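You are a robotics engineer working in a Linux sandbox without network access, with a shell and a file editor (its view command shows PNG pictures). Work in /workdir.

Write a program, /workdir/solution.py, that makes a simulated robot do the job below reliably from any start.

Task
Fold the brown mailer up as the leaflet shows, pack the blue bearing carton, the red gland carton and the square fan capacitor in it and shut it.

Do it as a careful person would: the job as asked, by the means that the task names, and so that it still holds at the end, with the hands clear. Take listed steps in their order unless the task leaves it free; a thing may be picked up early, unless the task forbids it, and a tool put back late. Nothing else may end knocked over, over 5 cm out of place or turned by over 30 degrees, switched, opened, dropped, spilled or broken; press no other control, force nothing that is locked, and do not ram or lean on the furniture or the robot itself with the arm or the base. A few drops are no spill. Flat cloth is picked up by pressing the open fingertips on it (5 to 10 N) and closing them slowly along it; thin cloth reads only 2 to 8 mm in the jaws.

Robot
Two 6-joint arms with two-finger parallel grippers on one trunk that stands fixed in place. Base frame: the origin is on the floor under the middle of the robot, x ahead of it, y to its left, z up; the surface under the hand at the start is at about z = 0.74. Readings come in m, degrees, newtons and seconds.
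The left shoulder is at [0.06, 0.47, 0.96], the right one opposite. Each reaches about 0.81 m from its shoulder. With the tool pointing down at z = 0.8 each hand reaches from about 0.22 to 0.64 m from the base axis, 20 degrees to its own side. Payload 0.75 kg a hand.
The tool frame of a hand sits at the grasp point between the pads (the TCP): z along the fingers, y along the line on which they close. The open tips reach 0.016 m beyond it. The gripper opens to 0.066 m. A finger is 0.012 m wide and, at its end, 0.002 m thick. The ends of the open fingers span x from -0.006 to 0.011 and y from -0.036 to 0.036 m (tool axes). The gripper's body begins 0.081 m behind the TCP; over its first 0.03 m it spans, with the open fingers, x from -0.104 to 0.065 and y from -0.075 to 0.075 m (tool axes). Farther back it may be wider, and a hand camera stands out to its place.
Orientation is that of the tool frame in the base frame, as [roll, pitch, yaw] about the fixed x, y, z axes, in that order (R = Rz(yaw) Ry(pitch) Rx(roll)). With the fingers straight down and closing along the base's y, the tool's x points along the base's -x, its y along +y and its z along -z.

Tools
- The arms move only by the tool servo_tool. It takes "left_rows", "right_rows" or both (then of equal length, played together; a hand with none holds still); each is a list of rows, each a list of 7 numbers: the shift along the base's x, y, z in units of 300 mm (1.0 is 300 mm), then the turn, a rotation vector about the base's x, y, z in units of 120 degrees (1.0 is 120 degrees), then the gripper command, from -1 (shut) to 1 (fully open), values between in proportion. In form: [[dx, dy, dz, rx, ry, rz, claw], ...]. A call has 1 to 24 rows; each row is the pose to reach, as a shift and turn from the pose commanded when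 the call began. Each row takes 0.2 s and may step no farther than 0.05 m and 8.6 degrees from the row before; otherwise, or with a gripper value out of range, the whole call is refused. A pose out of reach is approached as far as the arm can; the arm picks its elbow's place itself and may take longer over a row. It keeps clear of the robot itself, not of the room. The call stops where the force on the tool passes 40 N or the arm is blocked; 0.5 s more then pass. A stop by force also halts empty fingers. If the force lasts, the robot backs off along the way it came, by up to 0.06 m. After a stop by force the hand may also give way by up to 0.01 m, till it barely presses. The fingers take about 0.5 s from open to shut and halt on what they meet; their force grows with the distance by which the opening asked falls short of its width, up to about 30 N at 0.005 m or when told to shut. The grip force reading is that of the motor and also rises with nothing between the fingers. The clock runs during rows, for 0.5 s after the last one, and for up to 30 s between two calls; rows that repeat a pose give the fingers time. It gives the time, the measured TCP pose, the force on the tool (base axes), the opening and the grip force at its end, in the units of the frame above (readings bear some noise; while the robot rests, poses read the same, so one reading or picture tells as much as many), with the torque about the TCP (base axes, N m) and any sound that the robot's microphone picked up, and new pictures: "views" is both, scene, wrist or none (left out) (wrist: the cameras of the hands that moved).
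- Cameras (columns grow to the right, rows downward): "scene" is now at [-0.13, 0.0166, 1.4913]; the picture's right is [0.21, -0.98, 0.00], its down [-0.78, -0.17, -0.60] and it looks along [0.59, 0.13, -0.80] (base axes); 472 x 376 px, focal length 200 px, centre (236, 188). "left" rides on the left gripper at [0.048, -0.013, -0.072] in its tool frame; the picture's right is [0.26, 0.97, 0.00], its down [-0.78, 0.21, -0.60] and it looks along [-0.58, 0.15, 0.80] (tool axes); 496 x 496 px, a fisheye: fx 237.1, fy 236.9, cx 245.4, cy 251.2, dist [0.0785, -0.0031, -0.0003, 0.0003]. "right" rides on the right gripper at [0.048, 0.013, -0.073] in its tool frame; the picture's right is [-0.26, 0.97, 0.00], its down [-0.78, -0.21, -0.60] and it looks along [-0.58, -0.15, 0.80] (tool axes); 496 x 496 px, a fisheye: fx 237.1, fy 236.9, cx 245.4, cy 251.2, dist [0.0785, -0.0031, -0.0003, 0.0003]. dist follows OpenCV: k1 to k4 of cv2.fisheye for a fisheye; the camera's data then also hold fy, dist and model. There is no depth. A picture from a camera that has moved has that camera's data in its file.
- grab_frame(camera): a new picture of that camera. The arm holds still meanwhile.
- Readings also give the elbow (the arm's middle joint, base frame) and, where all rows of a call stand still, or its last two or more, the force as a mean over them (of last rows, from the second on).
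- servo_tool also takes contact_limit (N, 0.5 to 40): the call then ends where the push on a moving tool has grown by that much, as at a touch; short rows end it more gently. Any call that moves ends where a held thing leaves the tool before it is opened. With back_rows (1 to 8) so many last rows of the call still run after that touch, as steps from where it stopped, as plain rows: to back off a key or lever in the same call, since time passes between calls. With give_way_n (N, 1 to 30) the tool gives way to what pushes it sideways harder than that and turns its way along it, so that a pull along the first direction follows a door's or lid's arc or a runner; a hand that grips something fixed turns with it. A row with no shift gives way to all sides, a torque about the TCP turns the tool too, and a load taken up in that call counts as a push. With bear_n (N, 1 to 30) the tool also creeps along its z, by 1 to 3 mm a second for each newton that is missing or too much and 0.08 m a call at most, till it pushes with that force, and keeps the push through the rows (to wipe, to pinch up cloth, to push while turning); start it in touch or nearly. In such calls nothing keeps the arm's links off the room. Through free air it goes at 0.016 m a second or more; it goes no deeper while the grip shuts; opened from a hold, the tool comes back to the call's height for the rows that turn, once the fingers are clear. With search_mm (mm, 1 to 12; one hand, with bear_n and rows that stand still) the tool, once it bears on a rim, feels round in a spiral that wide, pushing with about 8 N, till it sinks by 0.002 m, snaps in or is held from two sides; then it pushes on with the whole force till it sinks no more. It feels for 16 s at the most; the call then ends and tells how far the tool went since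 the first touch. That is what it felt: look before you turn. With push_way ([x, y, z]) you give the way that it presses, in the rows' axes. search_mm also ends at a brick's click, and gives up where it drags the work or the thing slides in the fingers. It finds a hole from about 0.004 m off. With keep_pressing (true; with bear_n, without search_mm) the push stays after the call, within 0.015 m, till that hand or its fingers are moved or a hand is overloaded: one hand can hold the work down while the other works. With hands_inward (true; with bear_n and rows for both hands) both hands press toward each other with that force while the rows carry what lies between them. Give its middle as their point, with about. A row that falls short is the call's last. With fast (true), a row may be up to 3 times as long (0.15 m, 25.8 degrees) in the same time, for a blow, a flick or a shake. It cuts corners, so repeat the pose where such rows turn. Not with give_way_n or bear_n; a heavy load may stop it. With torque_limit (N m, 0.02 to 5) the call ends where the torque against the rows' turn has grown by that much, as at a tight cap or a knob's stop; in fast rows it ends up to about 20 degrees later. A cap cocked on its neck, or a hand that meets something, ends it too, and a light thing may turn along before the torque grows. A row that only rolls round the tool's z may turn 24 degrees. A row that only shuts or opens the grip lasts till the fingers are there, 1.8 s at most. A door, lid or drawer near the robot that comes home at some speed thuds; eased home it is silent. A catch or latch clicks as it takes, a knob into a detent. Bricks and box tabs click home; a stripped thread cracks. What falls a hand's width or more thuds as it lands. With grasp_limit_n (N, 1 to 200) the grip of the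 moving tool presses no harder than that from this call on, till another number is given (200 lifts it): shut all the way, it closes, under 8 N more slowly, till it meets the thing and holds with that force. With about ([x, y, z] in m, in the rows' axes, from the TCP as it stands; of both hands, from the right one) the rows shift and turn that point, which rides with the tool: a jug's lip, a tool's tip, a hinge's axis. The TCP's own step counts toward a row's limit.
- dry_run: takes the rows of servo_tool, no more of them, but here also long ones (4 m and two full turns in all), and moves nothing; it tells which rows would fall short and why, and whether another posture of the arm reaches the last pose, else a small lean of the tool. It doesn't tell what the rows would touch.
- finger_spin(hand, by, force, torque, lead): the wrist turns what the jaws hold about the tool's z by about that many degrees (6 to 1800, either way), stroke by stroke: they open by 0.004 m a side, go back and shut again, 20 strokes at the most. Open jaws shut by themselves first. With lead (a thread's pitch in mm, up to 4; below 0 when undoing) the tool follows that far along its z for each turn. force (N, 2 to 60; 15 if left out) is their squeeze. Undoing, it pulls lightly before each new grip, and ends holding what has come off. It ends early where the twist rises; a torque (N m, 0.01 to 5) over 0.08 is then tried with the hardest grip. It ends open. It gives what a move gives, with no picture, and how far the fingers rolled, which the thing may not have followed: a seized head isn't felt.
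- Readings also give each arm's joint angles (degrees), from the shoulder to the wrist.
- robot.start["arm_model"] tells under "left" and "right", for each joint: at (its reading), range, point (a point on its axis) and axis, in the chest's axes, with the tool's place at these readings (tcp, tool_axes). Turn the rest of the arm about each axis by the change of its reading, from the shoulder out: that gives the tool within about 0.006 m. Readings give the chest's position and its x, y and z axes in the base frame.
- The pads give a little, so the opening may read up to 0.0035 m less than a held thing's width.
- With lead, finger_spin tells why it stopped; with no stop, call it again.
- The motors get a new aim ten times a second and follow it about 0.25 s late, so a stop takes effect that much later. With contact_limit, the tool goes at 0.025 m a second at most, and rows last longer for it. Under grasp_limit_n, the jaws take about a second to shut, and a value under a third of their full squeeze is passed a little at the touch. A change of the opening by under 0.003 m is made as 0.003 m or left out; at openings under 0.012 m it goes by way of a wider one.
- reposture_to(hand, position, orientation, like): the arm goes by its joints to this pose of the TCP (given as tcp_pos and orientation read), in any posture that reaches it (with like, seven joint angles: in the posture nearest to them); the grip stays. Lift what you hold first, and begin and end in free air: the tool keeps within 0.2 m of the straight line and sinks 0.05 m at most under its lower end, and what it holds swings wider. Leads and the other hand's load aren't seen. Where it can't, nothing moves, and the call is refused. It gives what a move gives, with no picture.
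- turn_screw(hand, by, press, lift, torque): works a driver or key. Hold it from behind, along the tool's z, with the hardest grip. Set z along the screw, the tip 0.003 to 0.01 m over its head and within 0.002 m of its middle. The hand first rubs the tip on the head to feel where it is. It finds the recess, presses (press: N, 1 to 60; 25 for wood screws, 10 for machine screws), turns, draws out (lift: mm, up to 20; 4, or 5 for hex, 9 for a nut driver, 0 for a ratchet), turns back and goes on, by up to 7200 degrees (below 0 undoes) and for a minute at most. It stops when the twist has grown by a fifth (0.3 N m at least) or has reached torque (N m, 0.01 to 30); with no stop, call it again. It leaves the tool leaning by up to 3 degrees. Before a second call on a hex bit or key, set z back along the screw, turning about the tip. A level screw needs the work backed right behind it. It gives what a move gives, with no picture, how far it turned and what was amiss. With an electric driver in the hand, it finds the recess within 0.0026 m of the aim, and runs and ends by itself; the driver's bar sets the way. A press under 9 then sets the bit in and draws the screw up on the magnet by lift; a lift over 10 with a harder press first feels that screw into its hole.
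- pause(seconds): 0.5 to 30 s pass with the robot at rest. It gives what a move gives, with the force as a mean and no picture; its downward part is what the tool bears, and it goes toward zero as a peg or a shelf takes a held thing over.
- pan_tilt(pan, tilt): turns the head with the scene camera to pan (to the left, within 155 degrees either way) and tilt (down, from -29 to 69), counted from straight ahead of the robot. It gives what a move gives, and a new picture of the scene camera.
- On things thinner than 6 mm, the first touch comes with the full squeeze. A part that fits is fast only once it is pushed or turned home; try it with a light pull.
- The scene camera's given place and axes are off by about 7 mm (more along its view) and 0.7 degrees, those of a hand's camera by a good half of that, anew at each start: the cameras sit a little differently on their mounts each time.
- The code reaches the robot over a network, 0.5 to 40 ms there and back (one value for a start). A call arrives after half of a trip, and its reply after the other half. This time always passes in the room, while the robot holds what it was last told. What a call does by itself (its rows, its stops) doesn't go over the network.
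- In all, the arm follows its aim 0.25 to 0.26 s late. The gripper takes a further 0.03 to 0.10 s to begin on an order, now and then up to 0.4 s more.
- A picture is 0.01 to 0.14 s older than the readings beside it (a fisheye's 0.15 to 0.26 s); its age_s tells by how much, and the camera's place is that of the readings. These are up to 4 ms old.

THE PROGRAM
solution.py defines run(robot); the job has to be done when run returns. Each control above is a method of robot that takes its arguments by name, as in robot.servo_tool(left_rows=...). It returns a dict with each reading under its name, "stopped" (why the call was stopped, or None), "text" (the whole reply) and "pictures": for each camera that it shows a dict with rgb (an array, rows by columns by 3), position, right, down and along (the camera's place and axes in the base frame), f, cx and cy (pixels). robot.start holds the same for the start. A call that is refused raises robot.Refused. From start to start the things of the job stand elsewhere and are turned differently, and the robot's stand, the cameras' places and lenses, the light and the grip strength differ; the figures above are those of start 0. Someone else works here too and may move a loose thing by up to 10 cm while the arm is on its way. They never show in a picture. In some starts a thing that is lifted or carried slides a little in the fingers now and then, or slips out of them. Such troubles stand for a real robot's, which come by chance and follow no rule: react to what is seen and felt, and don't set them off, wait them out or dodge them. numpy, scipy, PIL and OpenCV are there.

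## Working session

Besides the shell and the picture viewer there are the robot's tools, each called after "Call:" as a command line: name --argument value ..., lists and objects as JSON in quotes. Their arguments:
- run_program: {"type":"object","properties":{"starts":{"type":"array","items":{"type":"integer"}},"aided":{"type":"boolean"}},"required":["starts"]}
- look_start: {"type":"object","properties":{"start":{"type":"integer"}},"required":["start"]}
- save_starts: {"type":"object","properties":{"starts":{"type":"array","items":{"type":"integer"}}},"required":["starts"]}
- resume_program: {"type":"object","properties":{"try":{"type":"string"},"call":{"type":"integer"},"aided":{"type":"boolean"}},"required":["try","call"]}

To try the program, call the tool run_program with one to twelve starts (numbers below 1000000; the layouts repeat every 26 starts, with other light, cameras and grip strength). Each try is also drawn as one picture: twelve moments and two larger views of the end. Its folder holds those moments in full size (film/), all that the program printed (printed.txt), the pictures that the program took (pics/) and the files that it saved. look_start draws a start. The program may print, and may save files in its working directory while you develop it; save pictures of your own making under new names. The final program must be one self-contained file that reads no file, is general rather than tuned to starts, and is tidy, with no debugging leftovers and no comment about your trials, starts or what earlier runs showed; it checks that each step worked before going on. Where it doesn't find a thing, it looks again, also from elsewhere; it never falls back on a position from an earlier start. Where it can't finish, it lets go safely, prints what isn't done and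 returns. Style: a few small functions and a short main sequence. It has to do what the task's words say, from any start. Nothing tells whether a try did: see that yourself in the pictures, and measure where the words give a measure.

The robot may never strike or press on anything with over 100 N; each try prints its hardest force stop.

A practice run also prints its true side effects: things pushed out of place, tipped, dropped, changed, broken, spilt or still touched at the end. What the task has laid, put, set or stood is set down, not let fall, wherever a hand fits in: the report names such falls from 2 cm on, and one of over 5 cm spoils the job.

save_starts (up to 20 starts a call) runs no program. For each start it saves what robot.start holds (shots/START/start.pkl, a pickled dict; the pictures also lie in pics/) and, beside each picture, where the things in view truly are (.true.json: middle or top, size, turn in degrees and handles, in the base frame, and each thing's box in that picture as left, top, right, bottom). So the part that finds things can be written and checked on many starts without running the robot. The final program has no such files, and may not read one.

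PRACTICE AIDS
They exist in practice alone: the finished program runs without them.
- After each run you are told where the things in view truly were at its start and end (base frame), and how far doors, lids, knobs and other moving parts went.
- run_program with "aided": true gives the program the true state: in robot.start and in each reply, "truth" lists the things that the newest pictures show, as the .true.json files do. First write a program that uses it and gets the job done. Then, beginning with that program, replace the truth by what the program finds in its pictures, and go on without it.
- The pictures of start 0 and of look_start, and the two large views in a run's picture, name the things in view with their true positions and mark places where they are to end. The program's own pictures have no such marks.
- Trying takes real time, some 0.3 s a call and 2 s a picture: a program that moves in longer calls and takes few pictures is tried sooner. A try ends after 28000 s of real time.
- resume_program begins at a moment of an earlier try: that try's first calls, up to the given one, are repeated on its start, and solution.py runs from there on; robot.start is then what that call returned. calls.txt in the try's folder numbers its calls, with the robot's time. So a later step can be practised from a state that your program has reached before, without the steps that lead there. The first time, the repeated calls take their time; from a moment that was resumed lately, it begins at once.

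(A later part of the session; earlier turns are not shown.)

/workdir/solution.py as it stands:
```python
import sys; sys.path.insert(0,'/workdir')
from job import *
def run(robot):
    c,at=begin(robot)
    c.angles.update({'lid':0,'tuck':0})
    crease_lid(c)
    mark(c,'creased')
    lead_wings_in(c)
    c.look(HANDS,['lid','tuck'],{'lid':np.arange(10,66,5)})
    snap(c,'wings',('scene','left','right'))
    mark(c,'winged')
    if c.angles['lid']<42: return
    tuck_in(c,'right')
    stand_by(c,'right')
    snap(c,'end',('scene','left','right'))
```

```bash
cd /workdir && wc -l lib.py job.py dev.py fake.py solution.py
```

```text
  610 lib.py
  547 job.py
   63 dev.py
   98 fake.py
   15 solution.py
 1333 total
```

```bash
cd /workdir && cat lib.py
```

```text
import re

import cv2
import numpy as np
from scipy.optimize import least_squares
from scipy.spatial.transform import Rotation

def say(*a): print(*[round(float(x),1) if isinstance(x,(float,np.floating)) else x for x in a])
inv = np.linalg.inv
norm = np.linalg.norm
HANDS = ('left', 'right')
SIDE = {'left': 1, 'right': -1}
TABLE = 740.0
CARD = 3.0
TABLE_COLOUR = (97, 119, 105)

# ---------------------------------------------------------------- rigid motions (mm, degrees)

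def turn(vector):
    return cv2.Rodrigues(np.radians(np.asarray(vector, float)))[0]

def turn_of(R):
    return Rotation.from_matrix(R[:3, :3]).as_rotvec(degrees=True)

def pose(R=np.eye(3), p=(0, 0, 0)):
    T = np.eye(4)
    T[:3, :3], T[:3, 3] = R, p
    return T

def nudge(x):
    return pose(turn(x[:3]), x[3:])

def about(point, vector):
    R = turn(vector)
    return pose(R, point - R @ point)

def apply(T, points):
    return np.asarray(points, float) @ T[:3, :3].T + T[:3, 3]

def unit(v):
    v = np.asarray(v, float)
    return v / (norm(v, axis=-1, keepdims=True) + 1e-12)

def planar(x, y, yaw):
    return pose(turn([0, 0, yaw]), [x, y, TABLE])

def yaw_of(T):
    return np.degrees(np.arctan2(T[1, 0], T[0, 0]))

def apart(A, B):
    return norm((A - B)[:3, 3]) + norm(turn_of(A @ inv(B))) * 1.5

def blend(A, B, s, point=np.zeros(3)):
    R = turn(turn_of(B[:3, :3] @ A[:3, :3].T) * s) @ A[:3, :3]
    return pose(R, (1 - s) * apply(A, point) + s * apply(B, point) - R @ point)

# ---------------------------------------------------------------- cameras

def project(pic, P):
    if 'dist' not in pic:
        return P[..., :2] / np.maximum(P[..., 2:], 1) * pic['f'] + [pic['cx'], pic['cy']]
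    r = np.hypot(P[..., 0], P[..., 1]) + 1e-9
    t = np.arctan2(r, P[..., 2])
    bent = t * np.polyval([*pic['dist'][::-1], 1], t * t)
    return P[..., :2] * (bent / r)[..., None] * [pic['f'], pic['fy']] + [pic['cx'], pic['cy']]

def stated_camera(pic):
    R = Rotation.from_matrix(np.array([pic['right'], pic['down'], pic['along']]).T).as_matrix()
    return pose(R, np.array(pic['position']) * 1000)

def sample(image, px, outside=0):
    px = px.astype(np.float32)
    return cv2.remap(image, px[..., 0], px[..., 1], cv2.INTER_LINEAR, borderValue=outside)

def edge_normals(pic, T, P, tangent, outward):
    at = project(pic, apply(T, P))
    n = unit(project(pic, apply(T, P + tangent)) - at)[:, ::-1] * [1, -1]
    return at, n * np.sign(((project(pic, apply(T, P + outward)) - at) * n).sum(1))[:, None]

def find_steps(image, at, n, reach, gate=None):
    """Where the image falls most steeply along each normal: the places and the heights of the steps."""
    o = np.arange(-reach - 1.5, reach + 1.51, .25)
    line = at[:, None] + o[:, None] * n[:, None]
    s = sample(image, line)
    fall = s[:, :-8] - s[:, 8:]
    if gate is not None:
        fall = fall * gate(line[:, :-8], line[:, 8:])
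    i, k = fall[:, 2:-2].argmax(1) + 2, np.arange(len(at))
    a, b, c = fall[k, i - 2], fall[k, i], fall[k, i + 2]
    off = o[i + 4] + np.clip(.25 * (a - c) / (a - 2 * b + c - 1e-6), -.5, .5)
    return at + off[:, None] * n, np.where(abs(off) < reach - .1, b, 0)

# ---------------------------------------------------------------- the mailer

def both_v(half):
    return half + [(u, -v) for u, v in half[::-1]]

def both_u(half):
    return half + [(-u, v) for u, v in half[::-1]]

def blank():
    """Each panel: parent, a point of its crease, the crease's axis, outline (u to the lid, v to the left)."""
    ear = [(59.5, 95), (59.5, 143), (64, 147.3), (101.5, 147.3), (115.5, 123), (118, 95)]
    wing = [(122.5, 87), (123.5, 97), (128, 107), (139.5, 120), (153, 131), (169, 141), (204, 141), (223, 87)]
    panels = {
        'base': (None, None, None, both_v([(56.5, 98.2), (-56.5, 98.2)])),
        'back': ('base', (56.5, 0), (0, -1), both_v([(56.5, 95), (119.5, 95)])),
        'front': ('base', (-56.5, 0), (0, 1), both_v([(-56.5, 95), (-119.5, 95), (-119.5, 10), (-112.5, 7)])),
        'lid': ('back', (119.5, 0), (0, -1), both_v([(119.5, 87.3), (229.5, 87.3)])),
        'tuck': ('lid', (229.5, 0), (0, -1), both_v([(229.5, 82.7), (268, 82.8), (277, 79.8), (283.3, 73), (286.3, 62)]))}
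    for hand, s in SIDE.items():
        for name, parent, v, outline in (
                ('back ear', 'back', 95, ear), ('front ear', 'front', 95, [(-u, v) for u, v in ear]),
                ('wing', 'lid', 87, wing), ('outer', 'base', 98.2, both_u([(58, 98.2), (58, 161.3)])),
                ('top', hand + ' outer', 161.3, both_u([(54.2, 161.3), (54, 168.2)])),
                ('inner', hand + ' top', 168.2, both_u([(54, 168.2), (50.7, 229.7)]))):
            panels[hand + ' ' + name] = (parent, (0, s * v), (s, 0), [(u, s * v) for u, v in outline])
    return panels

PANELS = blank()
OUTLINES = {name: np.array(p[3], np.float32) for name, p in PANELS.items()}

def panel_frames(angles):
    frames = {'base': np.eye(4)}
    for name, (parent, point, axis, _) in list(PANELS.items())[1:]:
        frames[name] = frames[parent] @ about(np.r_[point, CARD / 2], np.r_[axis, 0] * angles.get(name, 0))
    return frames

def within(outline, p):
    return cv2.pointPolygonTest(outline, (float(p[0]), float(p[1])), False) >= 0

def rim(name, step=4):
    """Points along a panel's outline with their outward normals."""
    q, out = OUTLINES[name], []
    for a, b in zip(q, np.roll(q, -1, 0)):
        n, count = unit([b[1] - a[1], a[0] - b[0]]), int(norm(b - a) / step)
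        n *= -1 if within(q, (a + b) / 2 + n * .3) else 1
        out += [[*(a + (b - a) * (k + .5) / count), CARD, *n, 0] for k in range(count)]
    return np.array(out)

FLAT_RIM = np.array([r for name in PANELS for r in rim(name)
                     if not any(within(q, r[:2] + r[3:5] * d) for q in OUTLINES.values() for d in (1, 3, 6))])

def balanced(rgb):
    """The picture with its warmth and brightness set by the table's top."""
    r, g, b = np.log(cv2.GaussianBlur(rgb.astype(np.float32), (0, 0), 2) + 4).transpose(2, 0, 1)
    top = (g - (r + b) / 2 > .07) & (g - r > .04) & (g > 4)
    gain = np.log(TABLE_COLOUR / np.median(rgb[top], 0)) if top.sum() > 500 else np.zeros(3)
    return (rgb * np.exp([gain[0], (gain[0] + gain[2]) / 2, gain[2]])).astype(np.float32)

def colours(rgb):
    """How much each pixel looks like the green top, like card, white, blue, red or black: each from 0 to 1."""
    r, g, b = np.log(cv2.GaussianBlur(rgb, (0, 0), .8) + 4).transpose(2, 0, 1)
    over = lambda value, least, span=.08: np.clip((value - least) / span, 0, 1)
    out = {'blue': over(b - np.maximum(g, r), .12), 'red': over(r - g, .3) * over(b - g, -.22), 'white': over(np.minimum(r, b), 4.9, .2)}
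    out['card'] = over(r - b, .2) * (1 - out['red']) * (r > g)
    out['green'] = over(g - r, .04) * (1 - out['blue'])
    out['white'] *= (1 - out['card']) * (1 - out['green'])
    tint, top = g - (r + b) / 2, out['green'] > .5
    out['grey'] = over(np.median(np.r_[tint[top], .15]) - tint, .075, .05) * (1 - out['card']) * (1 - out['red']) * (1 - out['blue'])
    out['black'] = out['grey'] * over(np.median(np.r_[g[top], 4.7]) - g, .15, .15)
    return out

def card_shade(rgb):
    """+1 where a picture shows card, -1 where it shows the green top or anything pale, 0 where it can't tell."""
    seen = colours(rgb)
    return seen['card'] - seen['green'] - seen['white']

def top_view(pic, camera, centre, size, step, z=TABLE + CARD):
    X, Y = np.meshgrid(*(middle + np.arange(-half, half + step / 2, step) for middle, half in zip(centre, np.broadcast_to(size, 2))), indexing='ij')
    P = np.stack([X, Y, np.full_like(X, z)], -1)
    return sample(pic['rgb'].astype(np.float32), project(pic, apply(inv(camera), P)), TABLE_COLOUR), P

def search(view, faces, shade, centre, size, yaws, step, rim=20, barred=lambda P: 0):
    """Where on the table a body's shadow, cast from the camera, best covers the pixels that `shade` rates high; and how well."""
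    eye = view[1][:3, 3]
    cast = lambda P: (eye + (P - eye) * (eye[2] - TABLE) / (eye[2] - P[:, 2:]))[:, :2] - centre
    shadows = {yaw: [cast(apply(planar(*centre, yaw), face)) / step for face in faces] for yaw in yaws}
    half = int(max(abs(q).max() for shadow in shadows.values() for q in shadow) + 2 * rim / step)
    rgb, P = top_view(*view, centre, (half + np.floor_divide(size, step)) * step, step, TABLE)
    rating, best = shade(rgb).astype(np.float32), (None, -np.inf)
    for yaw, shadow in shadows.items():
        shape = np.zeros((2 * half + 1,) * 2, np.float32)
        for q in shadow:
            cv2.fillPoly(shape, [np.round((q[:, ::-1] + half) * 16).astype(np.int32)], 1, shift=4)
        shape -= cv2.GaussianBlur(shape, (0, 0), rim / step)
        score = cv2.matchTemplate(rating, shape, cv2.TM_CCORR) / abs(shape).sum() - barred(P[half:-half, half:-half])
        i, j = np.unravel_index(score.argmax(), score.shape)
        if score[i, j] > best[1]:
            best = planar(*P[i + half, j + half, :2], yaw), float(score[i, j])
    return best

def search_mailer(view, angles, centre, size, yaws):
    frames = panel_frames(angles)
    return search(view, [apply(frames[name], np.c_[q, np.full(len(q), CARD)]) for name, q in OUTLINES.items()], card_shade, centre, size, yaws, 4)

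ITEMS = {'square fan capacitor': ('black', 47, 30, 17), 'blue bearing carton': ('blue', 46, 46, 16), 'red gland carton': ('red', 42, 42, 18)}

def search_item(view, name, centre, size, step, **options):
    colour, length, width, height = ITEMS[name]
    def shade(rgb):
        seen = colours(rgb)
        near = lambda mask: cv2.dilate(cv2.blur(mask, (int(4 / step),) * 2), np.ones((int(40 / step) | 1,) * 2))
        if step == 1:
            seen['black'] = seen['grey'] * (1 - seen['white'])
        own = (seen['grey'] + seen['red'] + seen['blue']) * near(seen[colour])
        if colour == 'black':
            own *= 1 - near(seen['red'] + seen['blue'])
        return own - (1 - own) * (1 - .7 * seen['white'])
    foot = np.array([[1, 1, 0], [-1, 1, 0], [-1, -1, 0], [1, -1, 0]]) * [length / 2, width / 2, 0]
    top = foot + [0, 0, height]
    faces = [top] + [np.array([foot[k - 1], foot[k], top[k], top[k - 1]]) for k in range(4)]
    return search(view, faces, shade, centre, size, np.arange(0, 90 if length == width else 180, 2.5 * step), step, 8, **options)

def free_depth(view):
    """How far back the table is free in the middle, up to the leaflet's foot."""
    rgb, P = top_view(*view, (700, 0), (160, 240), 4, TABLE)
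    white = cv2.morphologyEx((colours(rgb)['white'] > .5).astype(np.uint8), cv2.MORPH_OPEN, np.ones((2, 15)))
    return P[(white > 0) & (abs(P[..., 1]) < 150), 0].min(initial=850)

def fit_flat(pic, T, reaches=(12, 6, 3, 2), spread=(4, 20)):
    """The flat blank in the camera's frame, from a guess T; with the fit's information matrix and its points."""
    rgb, guess = pic['rgb'].astype(np.float32), T
    red = cv2.GaussianBlur(rgb[..., 0] - .5 * rgb[..., 1], (0, 0), .6)
    lit = cv2.erode((cv2.GaussianBlur(rgb.max(2), (0, 0), 1) > 66).astype(np.float32), np.ones((3, 3)))
    N = FLAT_RIM[:, 3:]
    for reach in reaches:
        P = FLAT_RIM[:, :3].copy()
        P[((inv(T)[:3, 3] - P) * N).sum(1) > 0, 2] = 0
        at, n = edge_normals(pic, T, P, np.cross(N, [0, 0, 1]), N)
        seen, height = find_steps(red, at, n, reach)
        ok = (height > 12) & (sample(lit, (seen + n * 3)[None])[0] > .9)
        def misfit(x):
            U = nudge(x) @ T
            off = U @ inv(guess)
            return np.r_[((project(pic, apply(U, P[ok])) - seen[ok]) * n[ok]).sum(1),
                         turn_of(off) / spread[0] * .3, off[:3, 3] / spread[1] * .3]
        fit = least_squares(misfit, np.zeros(6), loss='cauchy', f_scale=max(.4, reach / 5), diff_step=None)
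        T = nudge(fit.x) @ T
    return T, fit.jac.T @ fit.jac, int((abs(fit.fun[:-6]) < .6).sum())

RIMS = {name: rim(name, 3) for name in PANELS}

def cover(pic, T, frames):
    """The pixels that the mailer covers, with its base at T in the camera's frame."""
    mask = np.zeros(pic['rgb'].shape[:2], np.float32)
    for name, points in RIMS.items():
        for z in (0, CARD):
            P = apply(T @ frames[name], points[:, :3] * [1, 1, z / CARD])
            P = P[P[:, 2] > .2 * norm(P, axis=1)]
            if len(P) > 2:
                cv2.fillPoly(mask, [np.round(project(pic, P) * 16).astype(np.int32)], 1, shift=4)
    return mask

def outline_matches(pic, T, frames, reach):
    """Points of each panel on the mailer's outline, and where the picture shows that outline."""
    rgb, mask, out = pic['rgb'].astype(np.float32), cover(pic, T, frames), {}
    red = cv2.GaussianBlur(rgb[..., 0] - .5 * rgb[..., 1], (0, 0), .6)
    lit = cv2.erode((cv2.GaussianBlur(rgb.max(2), (0, 0), 1) > 60).astype(np.float32), np.ones((3, 3)))
    for name, points in RIMS.items():
        U, P, N = T @ frames[name], points[:, :3].copy(), points[:, 3:]
        eye = inv(U)[:3, 3]
        P[(((eye - P) * N).sum(1) > 0) == (eye[2] > 0), 2] = 0
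        at, n = edge_normals(pic, U, P, np.cross(N, [0, 0, 1]), N)
        seen, height = find_steps(red, at, n, reach)
        free = sample(mask, at[:, None] + n[:, None] * np.array([2, 3.5, 5])[:, None]).max(1) == 0
        ok = free & (height > 12) & (sample(lit, (seen + n * 3)[None])[0] > .9) & (apply(U, P)[:, 2] > 10)
        out[name] = P[ok], seen[ok], n[ok]
    return out

def fit_mailer(views, box, angles, free, reaches=(12, 6, 3, 2), doubt=10):
    """The mailer's place on the table and the angles of the creases named in `free`, from its outline in the views."""
    def state(x):
        return box @ nudge([0, 0, x[2], x[0], x[1], 0]), {**angles, **{name: angles.get(name, 0) + a for name, a in zip(free, x[3:])}}
    def bases(x):
        return [nudge(np.r_[slip, 0, 0, 0]) @ inv(camera) @ state(x)[0] for (_, camera), slip in zip(views, x[3 + len(free):].reshape(-1, 3))]
    def misfit(x):
        frames = panel_frames(state(x)[1])
        return np.concatenate([((project(pic, apply(T @ frames[name], P)) - seen) * n).sum(1) for (pic, _), T, found in zip(views, bases(x), matches)
                               for name, (P, seen, n) in found.items() if len(P)] + [np.zeros(0)])
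    spread = np.r_[doubt, doubt, doubt / 2, np.full(len(free), 15), np.full(3 * len(views), .04)]
    x = np.zeros(len(spread))
    for reach in reaches:
        matches = [outline_matches(pic, T, panel_frames(state(x)[1]), reach) for (pic, _), T in zip(views, bases(x))]
        scale = max(.5, reach / 4)
        x = least_squares(lambda x: np.r_[np.arctan(misfit(x) / scale) * scale, x / spread * .5], x, x_scale=spread, max_nfev=8).x
    return *state(x), int((abs(misfit(x)) < 1).sum())

def search_angle(views, box, angles, name, choices):
    """The angle of one crease at which the mailer best covers the card that the views show."""
    shades = [card_shade(pic['rgb'].astype(np.float32)) for pic, _ in views]
    scores = [sum((cover(pic, inv(camera) @ box, panel_frames({**angles, name: a})) * shade).sum() for (pic, camera), shade in zip(views, shades)) for a in choices]
< truncated lines 293-352 >
...ue)
            e, J = np.r_[turn_of(X[:3, :3] @ T[:3, :3].T), X[:3, 3] - T[:3, 3]] * weights, J * weights[:, None]
            if abs(e).max() < .01:
                break
            step = np.linalg.solve(J.T @ J + .01 * np.eye(6), J.T @ e)
            q = q + step * min(1, 15 / abs(step).max())
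            q[:5] = np.clip(q[:5], *self.limits[:5].T)
        return np.r_[q[:5], np.clip(q[5], *self.limits[5] + [spare, -spare])]

    def solve(self, X):
        """Joint angles for a pose with the wrist as it is now and its roll within range, and whether they reach the pose with ease."""
        q = self.q + self.offsets
        for s in (.5, 1):
            q = self.inverse(blend(self.pose, X, s), q, -720)
        q[5] = (q[5] + 180) % 360 - 180
        spare = np.minimum(q - self.limits[:, 0], self.limits[:, 1] - q)
        return q, norm((self.forward(q) - X)[:3, 3]) < .5 and (spare > [5, 5, 20, 5, 5, 15]).all() and abs(q[4]) > 12

    def read(self, reply):
        R = Rotation.from_euler('xyz', reply[self.name + '_orientation'], degrees=True).as_matrix()
        self.reading = pose(R, np.array(reply[self.name + '_tcp_pos']) * 1000)
        self.q = self.inverse(self.reading, np.array(reply[self.name + '_joint angles'])[JOINTS])
        self.width = reply[self.name + '_width'] * 1000

    @property
    def pose(self):
        return self.forward(self.q + self.offsets)

    @property
    def target(self):
        return self.forward(self.aim + self.offsets)

    def fit_mount(self, shots):
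        """Find how the camera sits on the hand from the fingers' outline in its pictures."""
        x = np.zeros(6)
        for reach in (16, 8, 4, 2):
            found = []
            for pic, width in shots:
                green = cv2.GaussianBlur(pic['rgb'][..., 1].astype(np.float32), (0, 0), .6)
                P, tangent, outward = finger_edges(width)
                at, n = edge_normals(pic, inv(self.mount @ nudge(x)), P, tangent, outward)
                seen, height = find_steps(-green, at, n, reach, lambda a, b: sample(green, a) < 85)
                found.append((pic, P[height > 15], seen[height > 15], n[height > 15]))
            def misfit(x):
                T = inv(self.mount @ nudge(x))
                return np.concatenate([((project(pic, apply(T, P)) - seen) * n).sum(1) for pic, P, seen, n in found] + [x / [1, 1, 1, 6, 6, 12]])
            x = least_squares(misfit, x, loss='cauchy', f_scale=max(.4, reach / 5)).x
        self.mount = self.mount @ nudge(x)
        return x

def tool(at, along, across, point=TIP):
    """The hand's pose with its `point` at `at`, the fingers pointing `along` and closing `across`."""
    z = unit(along)
    y = unit(across - z * (z @ across))
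    R = np.array([np.cross(y, z), y, z]).T
    return pose(R, at - R @ point)

def hand_at(at, yaw, lean=0, roll=0, point=TIP):
    """Fingers down, leaning by `lean` toward the heading `yaw`, and rolled about themselves."""
    R = turn([0, 0, yaw]) @ turn([0, -lean, 0]) @ np.diag([-1., 1, -1]) @ turn([0, 0, roll])
    return pose(R, at - R @ point)

class Cell:
    squeeze, carrying, clicks = 200, False, 0

    def __init__(self, robot):
        self.robot, self.reply = robot, robot.start
        self.arms = {name: Arm(name, robot.start) for name in HANDS}
        self.box, self.scene_fix, self.angles, self.items = None, np.eye(4), {}, {}

    def take(self, reply):
        self.reply = reply
        self.clicks += ''.join(re.findall('heard:.*', reply['text'])).count('click')
        for arm in self.arms.values():
            arm.read(reply)

    def jump(self, name, X, flip=False):
        """Go to a pose by the joints, if asked with the wrist turned over."""
        arm = self.arms[name]
        q = arm.inverse(X, arm.q + arm.offsets)
        if flip:
            q = np.r_[q[:3], q[3] % 360 - 180, -q[4], q[5] % 360 - 180]
        arm.aim = arm.inverse(X, q) - arm.offsets
        arm.command = arm.forward(arm.aim + arm.bias)
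        self.take(self.robot.reposture_to(hand=name, position=list(arm.command[:3, 3] / 1000),
                  orientation=list(Rotation.from_matrix(arm.command[:3, :3]).as_euler('xyz', degrees=True)), like=list(np.insert(arm.aim, 2, 0))))

    def move(self, speed=150, hold=2, **paths):
        """Lead the fingertips through poses; a pose may come paired with the opening to reach there."""
        paths = {name: [p if isinstance(p, tuple) else (p, None) for p in (path if isinstance(path, list) else [path])] for name, path in paths.items()}
        last = {name: (self.arms[name].target, self.arms[name].grip) for name in paths}
        steps = {name: [] for name in paths}
        for k in range(max(map(len, paths.values()))):
            legs = {}
            for name, path in paths.items():
                X, grip = path[min(k, len(path) - 1)]
                legs[name] = last[name], (last[name][0] if X is None else X, last[name][1] if grip is None else grip)
                last[name] = legs[name][1]
            count = int(max(max(norm(apply(A, TIP) - apply(B, TIP)) / speed / .2, norm(turn_of(B @ inv(A))) / 5.5, abs(g - h) / 25) for (A, g), (B, h) in legs.values()) + .999) or 1
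            for name, ((A, g), (B, h)) in legs.items():
                steps[name] += [(blend(A, B, s, TIP), g + s * (h - g)) for s in np.arange(1, count + 1) / count]
        return self.play({name: self.commands(self.arms[name], s, hold) for name, s in steps.items()})

    def commands(self, arm, steps, hold):
        """Poses to command so that the joints, which trail by their friction, pass through the steps."""
        out = []
        for X, grip in steps + steps[-1:] * hold:
            q = arm.inverse(X, arm.aim + arm.offsets, 8) - arm.offsets
            arm.trail = np.clip(arm.trail + (q - arm.aim) * 10, -1, 1)
            arm.aim, arm.grip = q, grip
            arm.borne = arm.borne + np.clip(arm.load - arm.borne, -3, 3)
            T, J = arm.forward(q, True)
            strain = (J[:3].T @ np.cross(T[:3, :3] @ arm.contact, arm.borne) + np.degrees(J[3:]).T @ arm.borne) / 1000 / STIFFNESS
            out.append((arm.forward(q + arm.trail * DEAD_BAND + arm.bias + strain), grip))
        return out

    def subdivide(self, commands):
        out = {name: [(self.arms[name].command, None)] for name in commands}
        for row in zip(*commands.values()):
            legs = [(poses, poses[-1][0], X, grip) for poses, (X, grip) in zip(out.values(), row)]
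            count = int(max(max(norm((B - A)[:3, 3]) / 48, norm(turn_of(B @ inv(A))) / 8.3) for _, A, B, _ in legs)) + 1
            for poses, A, B, grip in legs:
                poses += [(blend(A, B, (k + 1) / count), grip) for k in range(count)]
        return {name: poses[1:] for name, poses in out.items()}

    def play(self, commands):
        """Send the commands as rows; False if they were cut short."""
        for _ in range(40):
            commands, rows = self.subdivide(commands), {}
            for name, todo in commands.items():
                last = self.arms[name].command
                rows[name + '_rows'] = [[*(X[:3, 3] - last[:3, 3]) / 300, *turn_of(X @ inv(last)) / 120, float(np.clip(grip / OPEN * 2 - 1, -1, 1))] for X, grip in todo[:24]]
            self.take(self.robot.servo_tool(**rows, grasp_limit_n=self.squeeze))
            stopped, short = self.reply['stopped'], 'out of reach' in self.reply['text']
            let_go = re.search(r'row (\d+).*held thing left', self.reply['text'])
            for name, todo in commands.items():
                arm = self.arms[name]
                arm.command = arm.reading if stopped else arm.forward(arm.q + arm.bias + arm.trail * DEAD_BAND) if short else todo[:24][-1][0]
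            if (stopped or short) and (self.carrying or not let_go):
                for name in commands:
                    self.arms[name].aim = self.arms[name].q
                return False
            commands = {name: todo[int(let_go[1]) - 1 if let_go else 24:] for name, todo in commands.items()}
            if not any(commands.values()):
                return True
        return False

    def swing(self, name, X, grip=None):
        """Go straight to a pose, turning the hand the way round that the wrist allows."""
        arm = self.arms[name]
        start, q = arm.target, arm.solve(X)[0]
        path = [(arm.forward(q * s + (1 - s) * (arm.aim + arm.offsets))[:3, :3], apply(blend(start, X, s, TIP), TIP)) for s in (.25, .5, .75)]
        return self.go(**{name: [(pose(R, p - R @ TIP), grip) for R, p in path] + [X]})

    def go(self, speed=150, within=1.5, **paths):
        """Move through free air, and make up for what the soft joints fall short."""
        done = self.move(speed, **paths)
        goals = {name: self.arms[name].target for name in paths}
        for _ in range(3):
            for name in goals if done else ():
                arm = self.arms[name]
                arm.bias = np.clip(arm.bias + np.clip(arm.aim - arm.q, -1, 1) * .8 * (abs(arm.trail) > .9), -3, 3)
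            goals = {name: X for name, X in goals.items() if norm(apply(X, TIP) - apply(self.arms[name].pose, TIP)) > within}
            if not done or not goals:
                break
            for name in goals:
                self.arms[name].aim = self.arms[name].q
            done = self.move(**goals)
        return done

    def push(self, speed=40, most=10, within=1, **goals):
        """Move against a spring, aiming beyond the goals by what the hands fall short."""
        extra = {name: np.zeros(3) for name in goals}
        for _ in range(4):
            self.move(speed, **{name: pose(p=extra[name]) @ X for name, X in goals.items()})
            short = {name: apply(X, TIP) - apply(self.arms[name].pose, TIP) for name, X in goals.items()}
            if max(map(norm, short.values())) < within:
                break
            extra = {name: np.clip(extra[name] + short[name] * .8, -most, most) for name in goals}
        return short

    def view(self, name):
        """A new picture, with its camera's pose."""
        pic = self.robot.grab_frame(camera=name)['pictures'][name]
        camera = stated_camera(pic) @ self.scene_fix if name == 'scene' else self.arms[name].pose @ self.arms[name].mount
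        return {**pic, 'rgb': balanced(pic['rgb'])}, camera

    def bare_view(self, name):
        """A new view with the hands painted over in the table's colour."""
        pic, camera = self.view(name)
        if name != 'scene':
            cv2.circle(pic['rgb'], (int(pic['cx']), int(pic['cy'])), 330, TABLE_COLOUR, 140)
            pic['rgb'][-70:] = TABLE_COLOUR
        for arm in self.arms.values():
            fingers = [(np.linspace(*ends, 9).reshape(-1, 3) + [0, arm.width / 2, 0]) * [1, s, 1] for s in (1, -1) for ends in (FINGER[:2], FINGER[2:])]
            for part in fingers + [np.vstack([BODY, BODY - [0, 0, 60]])] * (arm.name != name):
                P = apply(inv(camera) @ arm.pose, part)
                P = P[P[:, 2] > .1 * norm(P, axis=1)]
                if len(P):
                    hull = cv2.convexHull(project(pic, P).astype(np.int32))
                    cv2.polylines(cv2.fillConvexPoly(pic['rgb'], hull, TABLE_COLOUR), [hull], True, TABLE_COLOUR, 10)
        return pic, camera

    def look(self, hands=(), free=(), search={}):
        """Bring the mailer's place, and the creases named, up to date; tells how far the mailer was from where it was thought to be."""
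        before, scene, views = self.box, self.view('scene'), [self.view(name) for name in hands]
        (_, here), (there, elsewhere) = (search_mailer(scene, self.angles, self.box[:2, 3], size, yaw_of(self.box) + yaws)
                                         for size, yaws in ((12, np.arange(-3, 4, 3)), (140, np.arange(-32, 33, 4))))
        box = fit_mailer([scene], there if elsewhere > here + .04 else self.box, self.angles, free, (4, 3, 2))[0]
        if apart(box, self.box) > 5:
            self.box = box
        for name, choices in search.items():
            self.angles[name] = search_angle(views + [scene], self.box, self.angles, name, choices)
        if hands:
            self.box, self.angles, self.count = fit_mailer(views, self.box, self.angles, [*free, *search])
        return apart(before, self.box)

    def survey(self):
        """Look at the flat blank from several stations and fit the joints' zero errors to what is seen."""
        middle, sightings = np.array([np.clip(self.box[0, 3], 320, 360), self.box[1, 3] / 3, TABLE]), []
        for k, (at, yaw, lean, roll) in enumerate(STATIONS):
            self.go(within=30, **{name: (hand_at(middle + np.multiply(at, [1, s, 1]), s * yaw, lean, s * roll), OPEN) for name, s in SIDE.items()})
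            for name, arm in self.arms.items():
                pic, camera = self.view(name)
                if k == 0:
                    arm.fit_mount([(pic, arm.width)])
                    camera = arm.pose @ arm.mount
                guess, _ = search_mailer((pic, camera), {}, self.box[:2, 3], 60, yaw_of(self.box) + np.arange(-10, 11, 2))
                T, information, count = fit_flat(pic, inv(camera) @ guess)
                if count > 60:
                    sightings.append((name, arm.q, T, information))
        return self.adjust(sightings)

    def align_scene(self):
        """Fit the scene camera's mounting to the flat blank, whose place the hands have measured."""
        pic, camera = self.view('scene')
        T = fit_flat(pic, inv(camera) @ self.box, (9, 5, 3, 2), (1.5, 4))[0]
        self.scene_fix = self.scene_fix @ inv(camera) @ self.box @ inv(T)

    def adjust(self, sightings):
        """Fit the joints' zero errors and the blank's place to the sightings, leaving out those that don't agree."""
        x = np.r_[self.arms['left'].offsets, self.arms['right'].offsets, self.box[:2, 3], yaw_of(self.box)]
        slack = np.diag(np.square([.12, .12, .12, .6, .6, .6]))
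        def misfit(x):
            out = [x[:12] / np.tile([1, 1, 1, 2, 2, 4], 2)]
            for name, q, T, information in sightings:
                arm = self.arms[name]
                off = inv(arm.forward(q + (x[:6] if name == 'left' else x[6:12])) @ arm.mount) @ planar(*x[12:]) @ inv(T)
                out.append(np.linalg.cholesky(inv(inv(information) * .3 + slack)).T @ np.r_[turn_of(off), off[:3, 3]])
            return np.concatenate(out)
        while all(sum(sighting[0] == name for sighting in sightings) >= 4 for name in HANDS):
            fit = least_squares(misfit, x, loss='soft_l1', f_scale=2)
            x, errors = fit.x, norm(fit.fun[12:].reshape(-1, 6), axis=1)
            say('adjust', x, errors)
            if errors.max() < 5:
                self.arms['left'].offsets, self.arms['right'].offsets, self.box = x[:6], x[6:12], planar(*x[12:])
                return True
            del sightings[errors.argmax()]
        return False
```

```bash
cd /workdir && sed -n 288,356p lib.py
```

```text
def search_angle(views, box, angles, name, choices):
    """The angle of one crease at which the mailer best covers the card that the views show."""
    shades = [card_shade(pic['rgb'].astype(np.float32)) for pic, _ in views]
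    scores = [sum((cover(pic, inv(camera) @ box, panel_frames({**angles, name: a})) * shade).sum() for (pic, camera), shade in zip(views, shades)) for a in choices]
    return choices[int(np.argmax(scores))]

# ---------------------------------------------------------------- the arms

TIP = np.array([3., 0, 16])
OPEN = 66.
DEAD_BAND = np.array([.2, 1.1, .45, .25, .25, .25])
STIFFNESS = np.array([1.5, 4.6, 6, .3, 1.2, .3])
JOINTS = [0, 1, 3, 4, 5, 6]
STATIONS = [([50, 150, 160], -30, -15, 0), ([-10, 150, 105], -60, 0, 0), ([100, 170, 100], -100, 0, 0),
            ([10, 140, 80], -100, 45, 0), ([70, 150, 80], -10, -15, 0), ([40, 130, 80], -80, 10, -60)]

BODY = np.array([[30, 76, -72], [30, -76, -72], [-38, 76, -72], [-38, -76, -72], [66, 0, -70], [-113, 22, -94], [-113, -22, -94]])
BULK = np.array([[[-15, -52, -20], [16, 52, 16]], [[-27, -62, -72], [30, 62, -20]], [[-38, -76, -103], [30, 76, -72]],
                 [[30, -31, -92], [66, 31, -70]], [[-113, -22, -135], [-38, 22, -94]], [[-37, -37, -230], [37, 37, -103]]])
FINGER = np.array([[[-2, 0, 16], [8, 0, 16], [8, 2, 16], [-2, 2, 16]], [[-27, 6, -50], [26, 6, -50], [26, 30, -50], [-27, 30, -50]],
                   [[-27, 6, -66], [20, 6, -66], [20, 75, -62], [-27, 75, -66]], [[-5, 20, -32], [20, 20, -32], [20, 75, -32], [-5, 75, -32]]])
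LEANS = (0, 12, -12, 25, -25, 38)

def finger_edges(width):
    """Points on the outline of both fingers as the hand's camera sees it, with tangents and outward ways."""
    out = []
    for s in (1, -1):
        a, b, inner, heel, outer, core = (np.array([x, s * (y + width / 2), z]) for x, y, z in (
            (8, 0, 16), (-1.8, 0, 16), (-23.5, 6, -44.5), (8, 2.1, 16), (16.2, 19.6, -24.5), (2, 4, 0)))
        for p, q, steps in ((a, b, np.linspace(.25, .75, 5)), (b, inner, np.linspace(.08, .9, 14)), (heel, outer, np.linspace(.08, .8, 14))):
            out += [[p + t * (q - p), unit(q - p), (p + t * (q - p) - core) * .1] for t in steps]
    return np.array(out).transpose(1, 0, 2)

class Arm:
    load = borne = np.zeros(3)
    contact = TIP

    def __init__(self, name, start):
        self.name, self.side = name, SIDE[name]
        model, chest = start['arm_model'][name], np.array(start['chest position'])
        self.zero, self.limits = np.array(model['at'])[JOINTS], np.array(model['range'])[JOINTS]
        self.points, self.axes = (np.array(model['point'])[JOINTS] + chest) * 1000, unit(np.array(model['axis'])[JOINTS])
        self.tool = pose(Rotation.from_matrix(np.array(model['tool_axes']).T).as_matrix(), (model['tcp'] + chest) * 1000)
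        self.offsets, self.bias, self.grip = np.zeros(6), np.array([0, -1., 0, 0, 0, 0]), OPEN
        self.read(start)
        self.mount = inv(self.reading) @ stated_camera(start['pictures'][name])
        self.mount[:3, 3] = 48.3, -12.8 * self.side, -73
        self.command, self.aim, self.trail = self.reading, self.q, np.zeros(6)

    def forward(self, q, jacobian=False):
        T, points, axes = np.eye(4), [], []
        for point, axis, angle in zip(self.points, self.axes, q - self.zero):
            points.append(apply(T, point))
            axes.append(T[:3, :3] @ axis)
            T = T @ about(point, axis * angle)
        T = T @ self.tool
        if jacobian:
            return T, np.vstack([np.transpose(axes), np.radians(np.cross(axes, T[:3, 3] - points).T)])
        return T

    def inverse(self, X, q, spare=0):
        weights = np.array([3, 3, 3, 1, 1, 1])
        for _ in range(25):
            T, J = self.forward(q, True)
            e, J = np.r_[turn_of(X[:3, :3] @ T[:3, :3].T), X[:3, 3] - T[:3, 3]] * weights, J * weights[:, None]
            if abs(e).max() < .01:
                break
            step = np.linalg.solve(J.T @ J + .01 * np.eye(6), J.T @ e)
```

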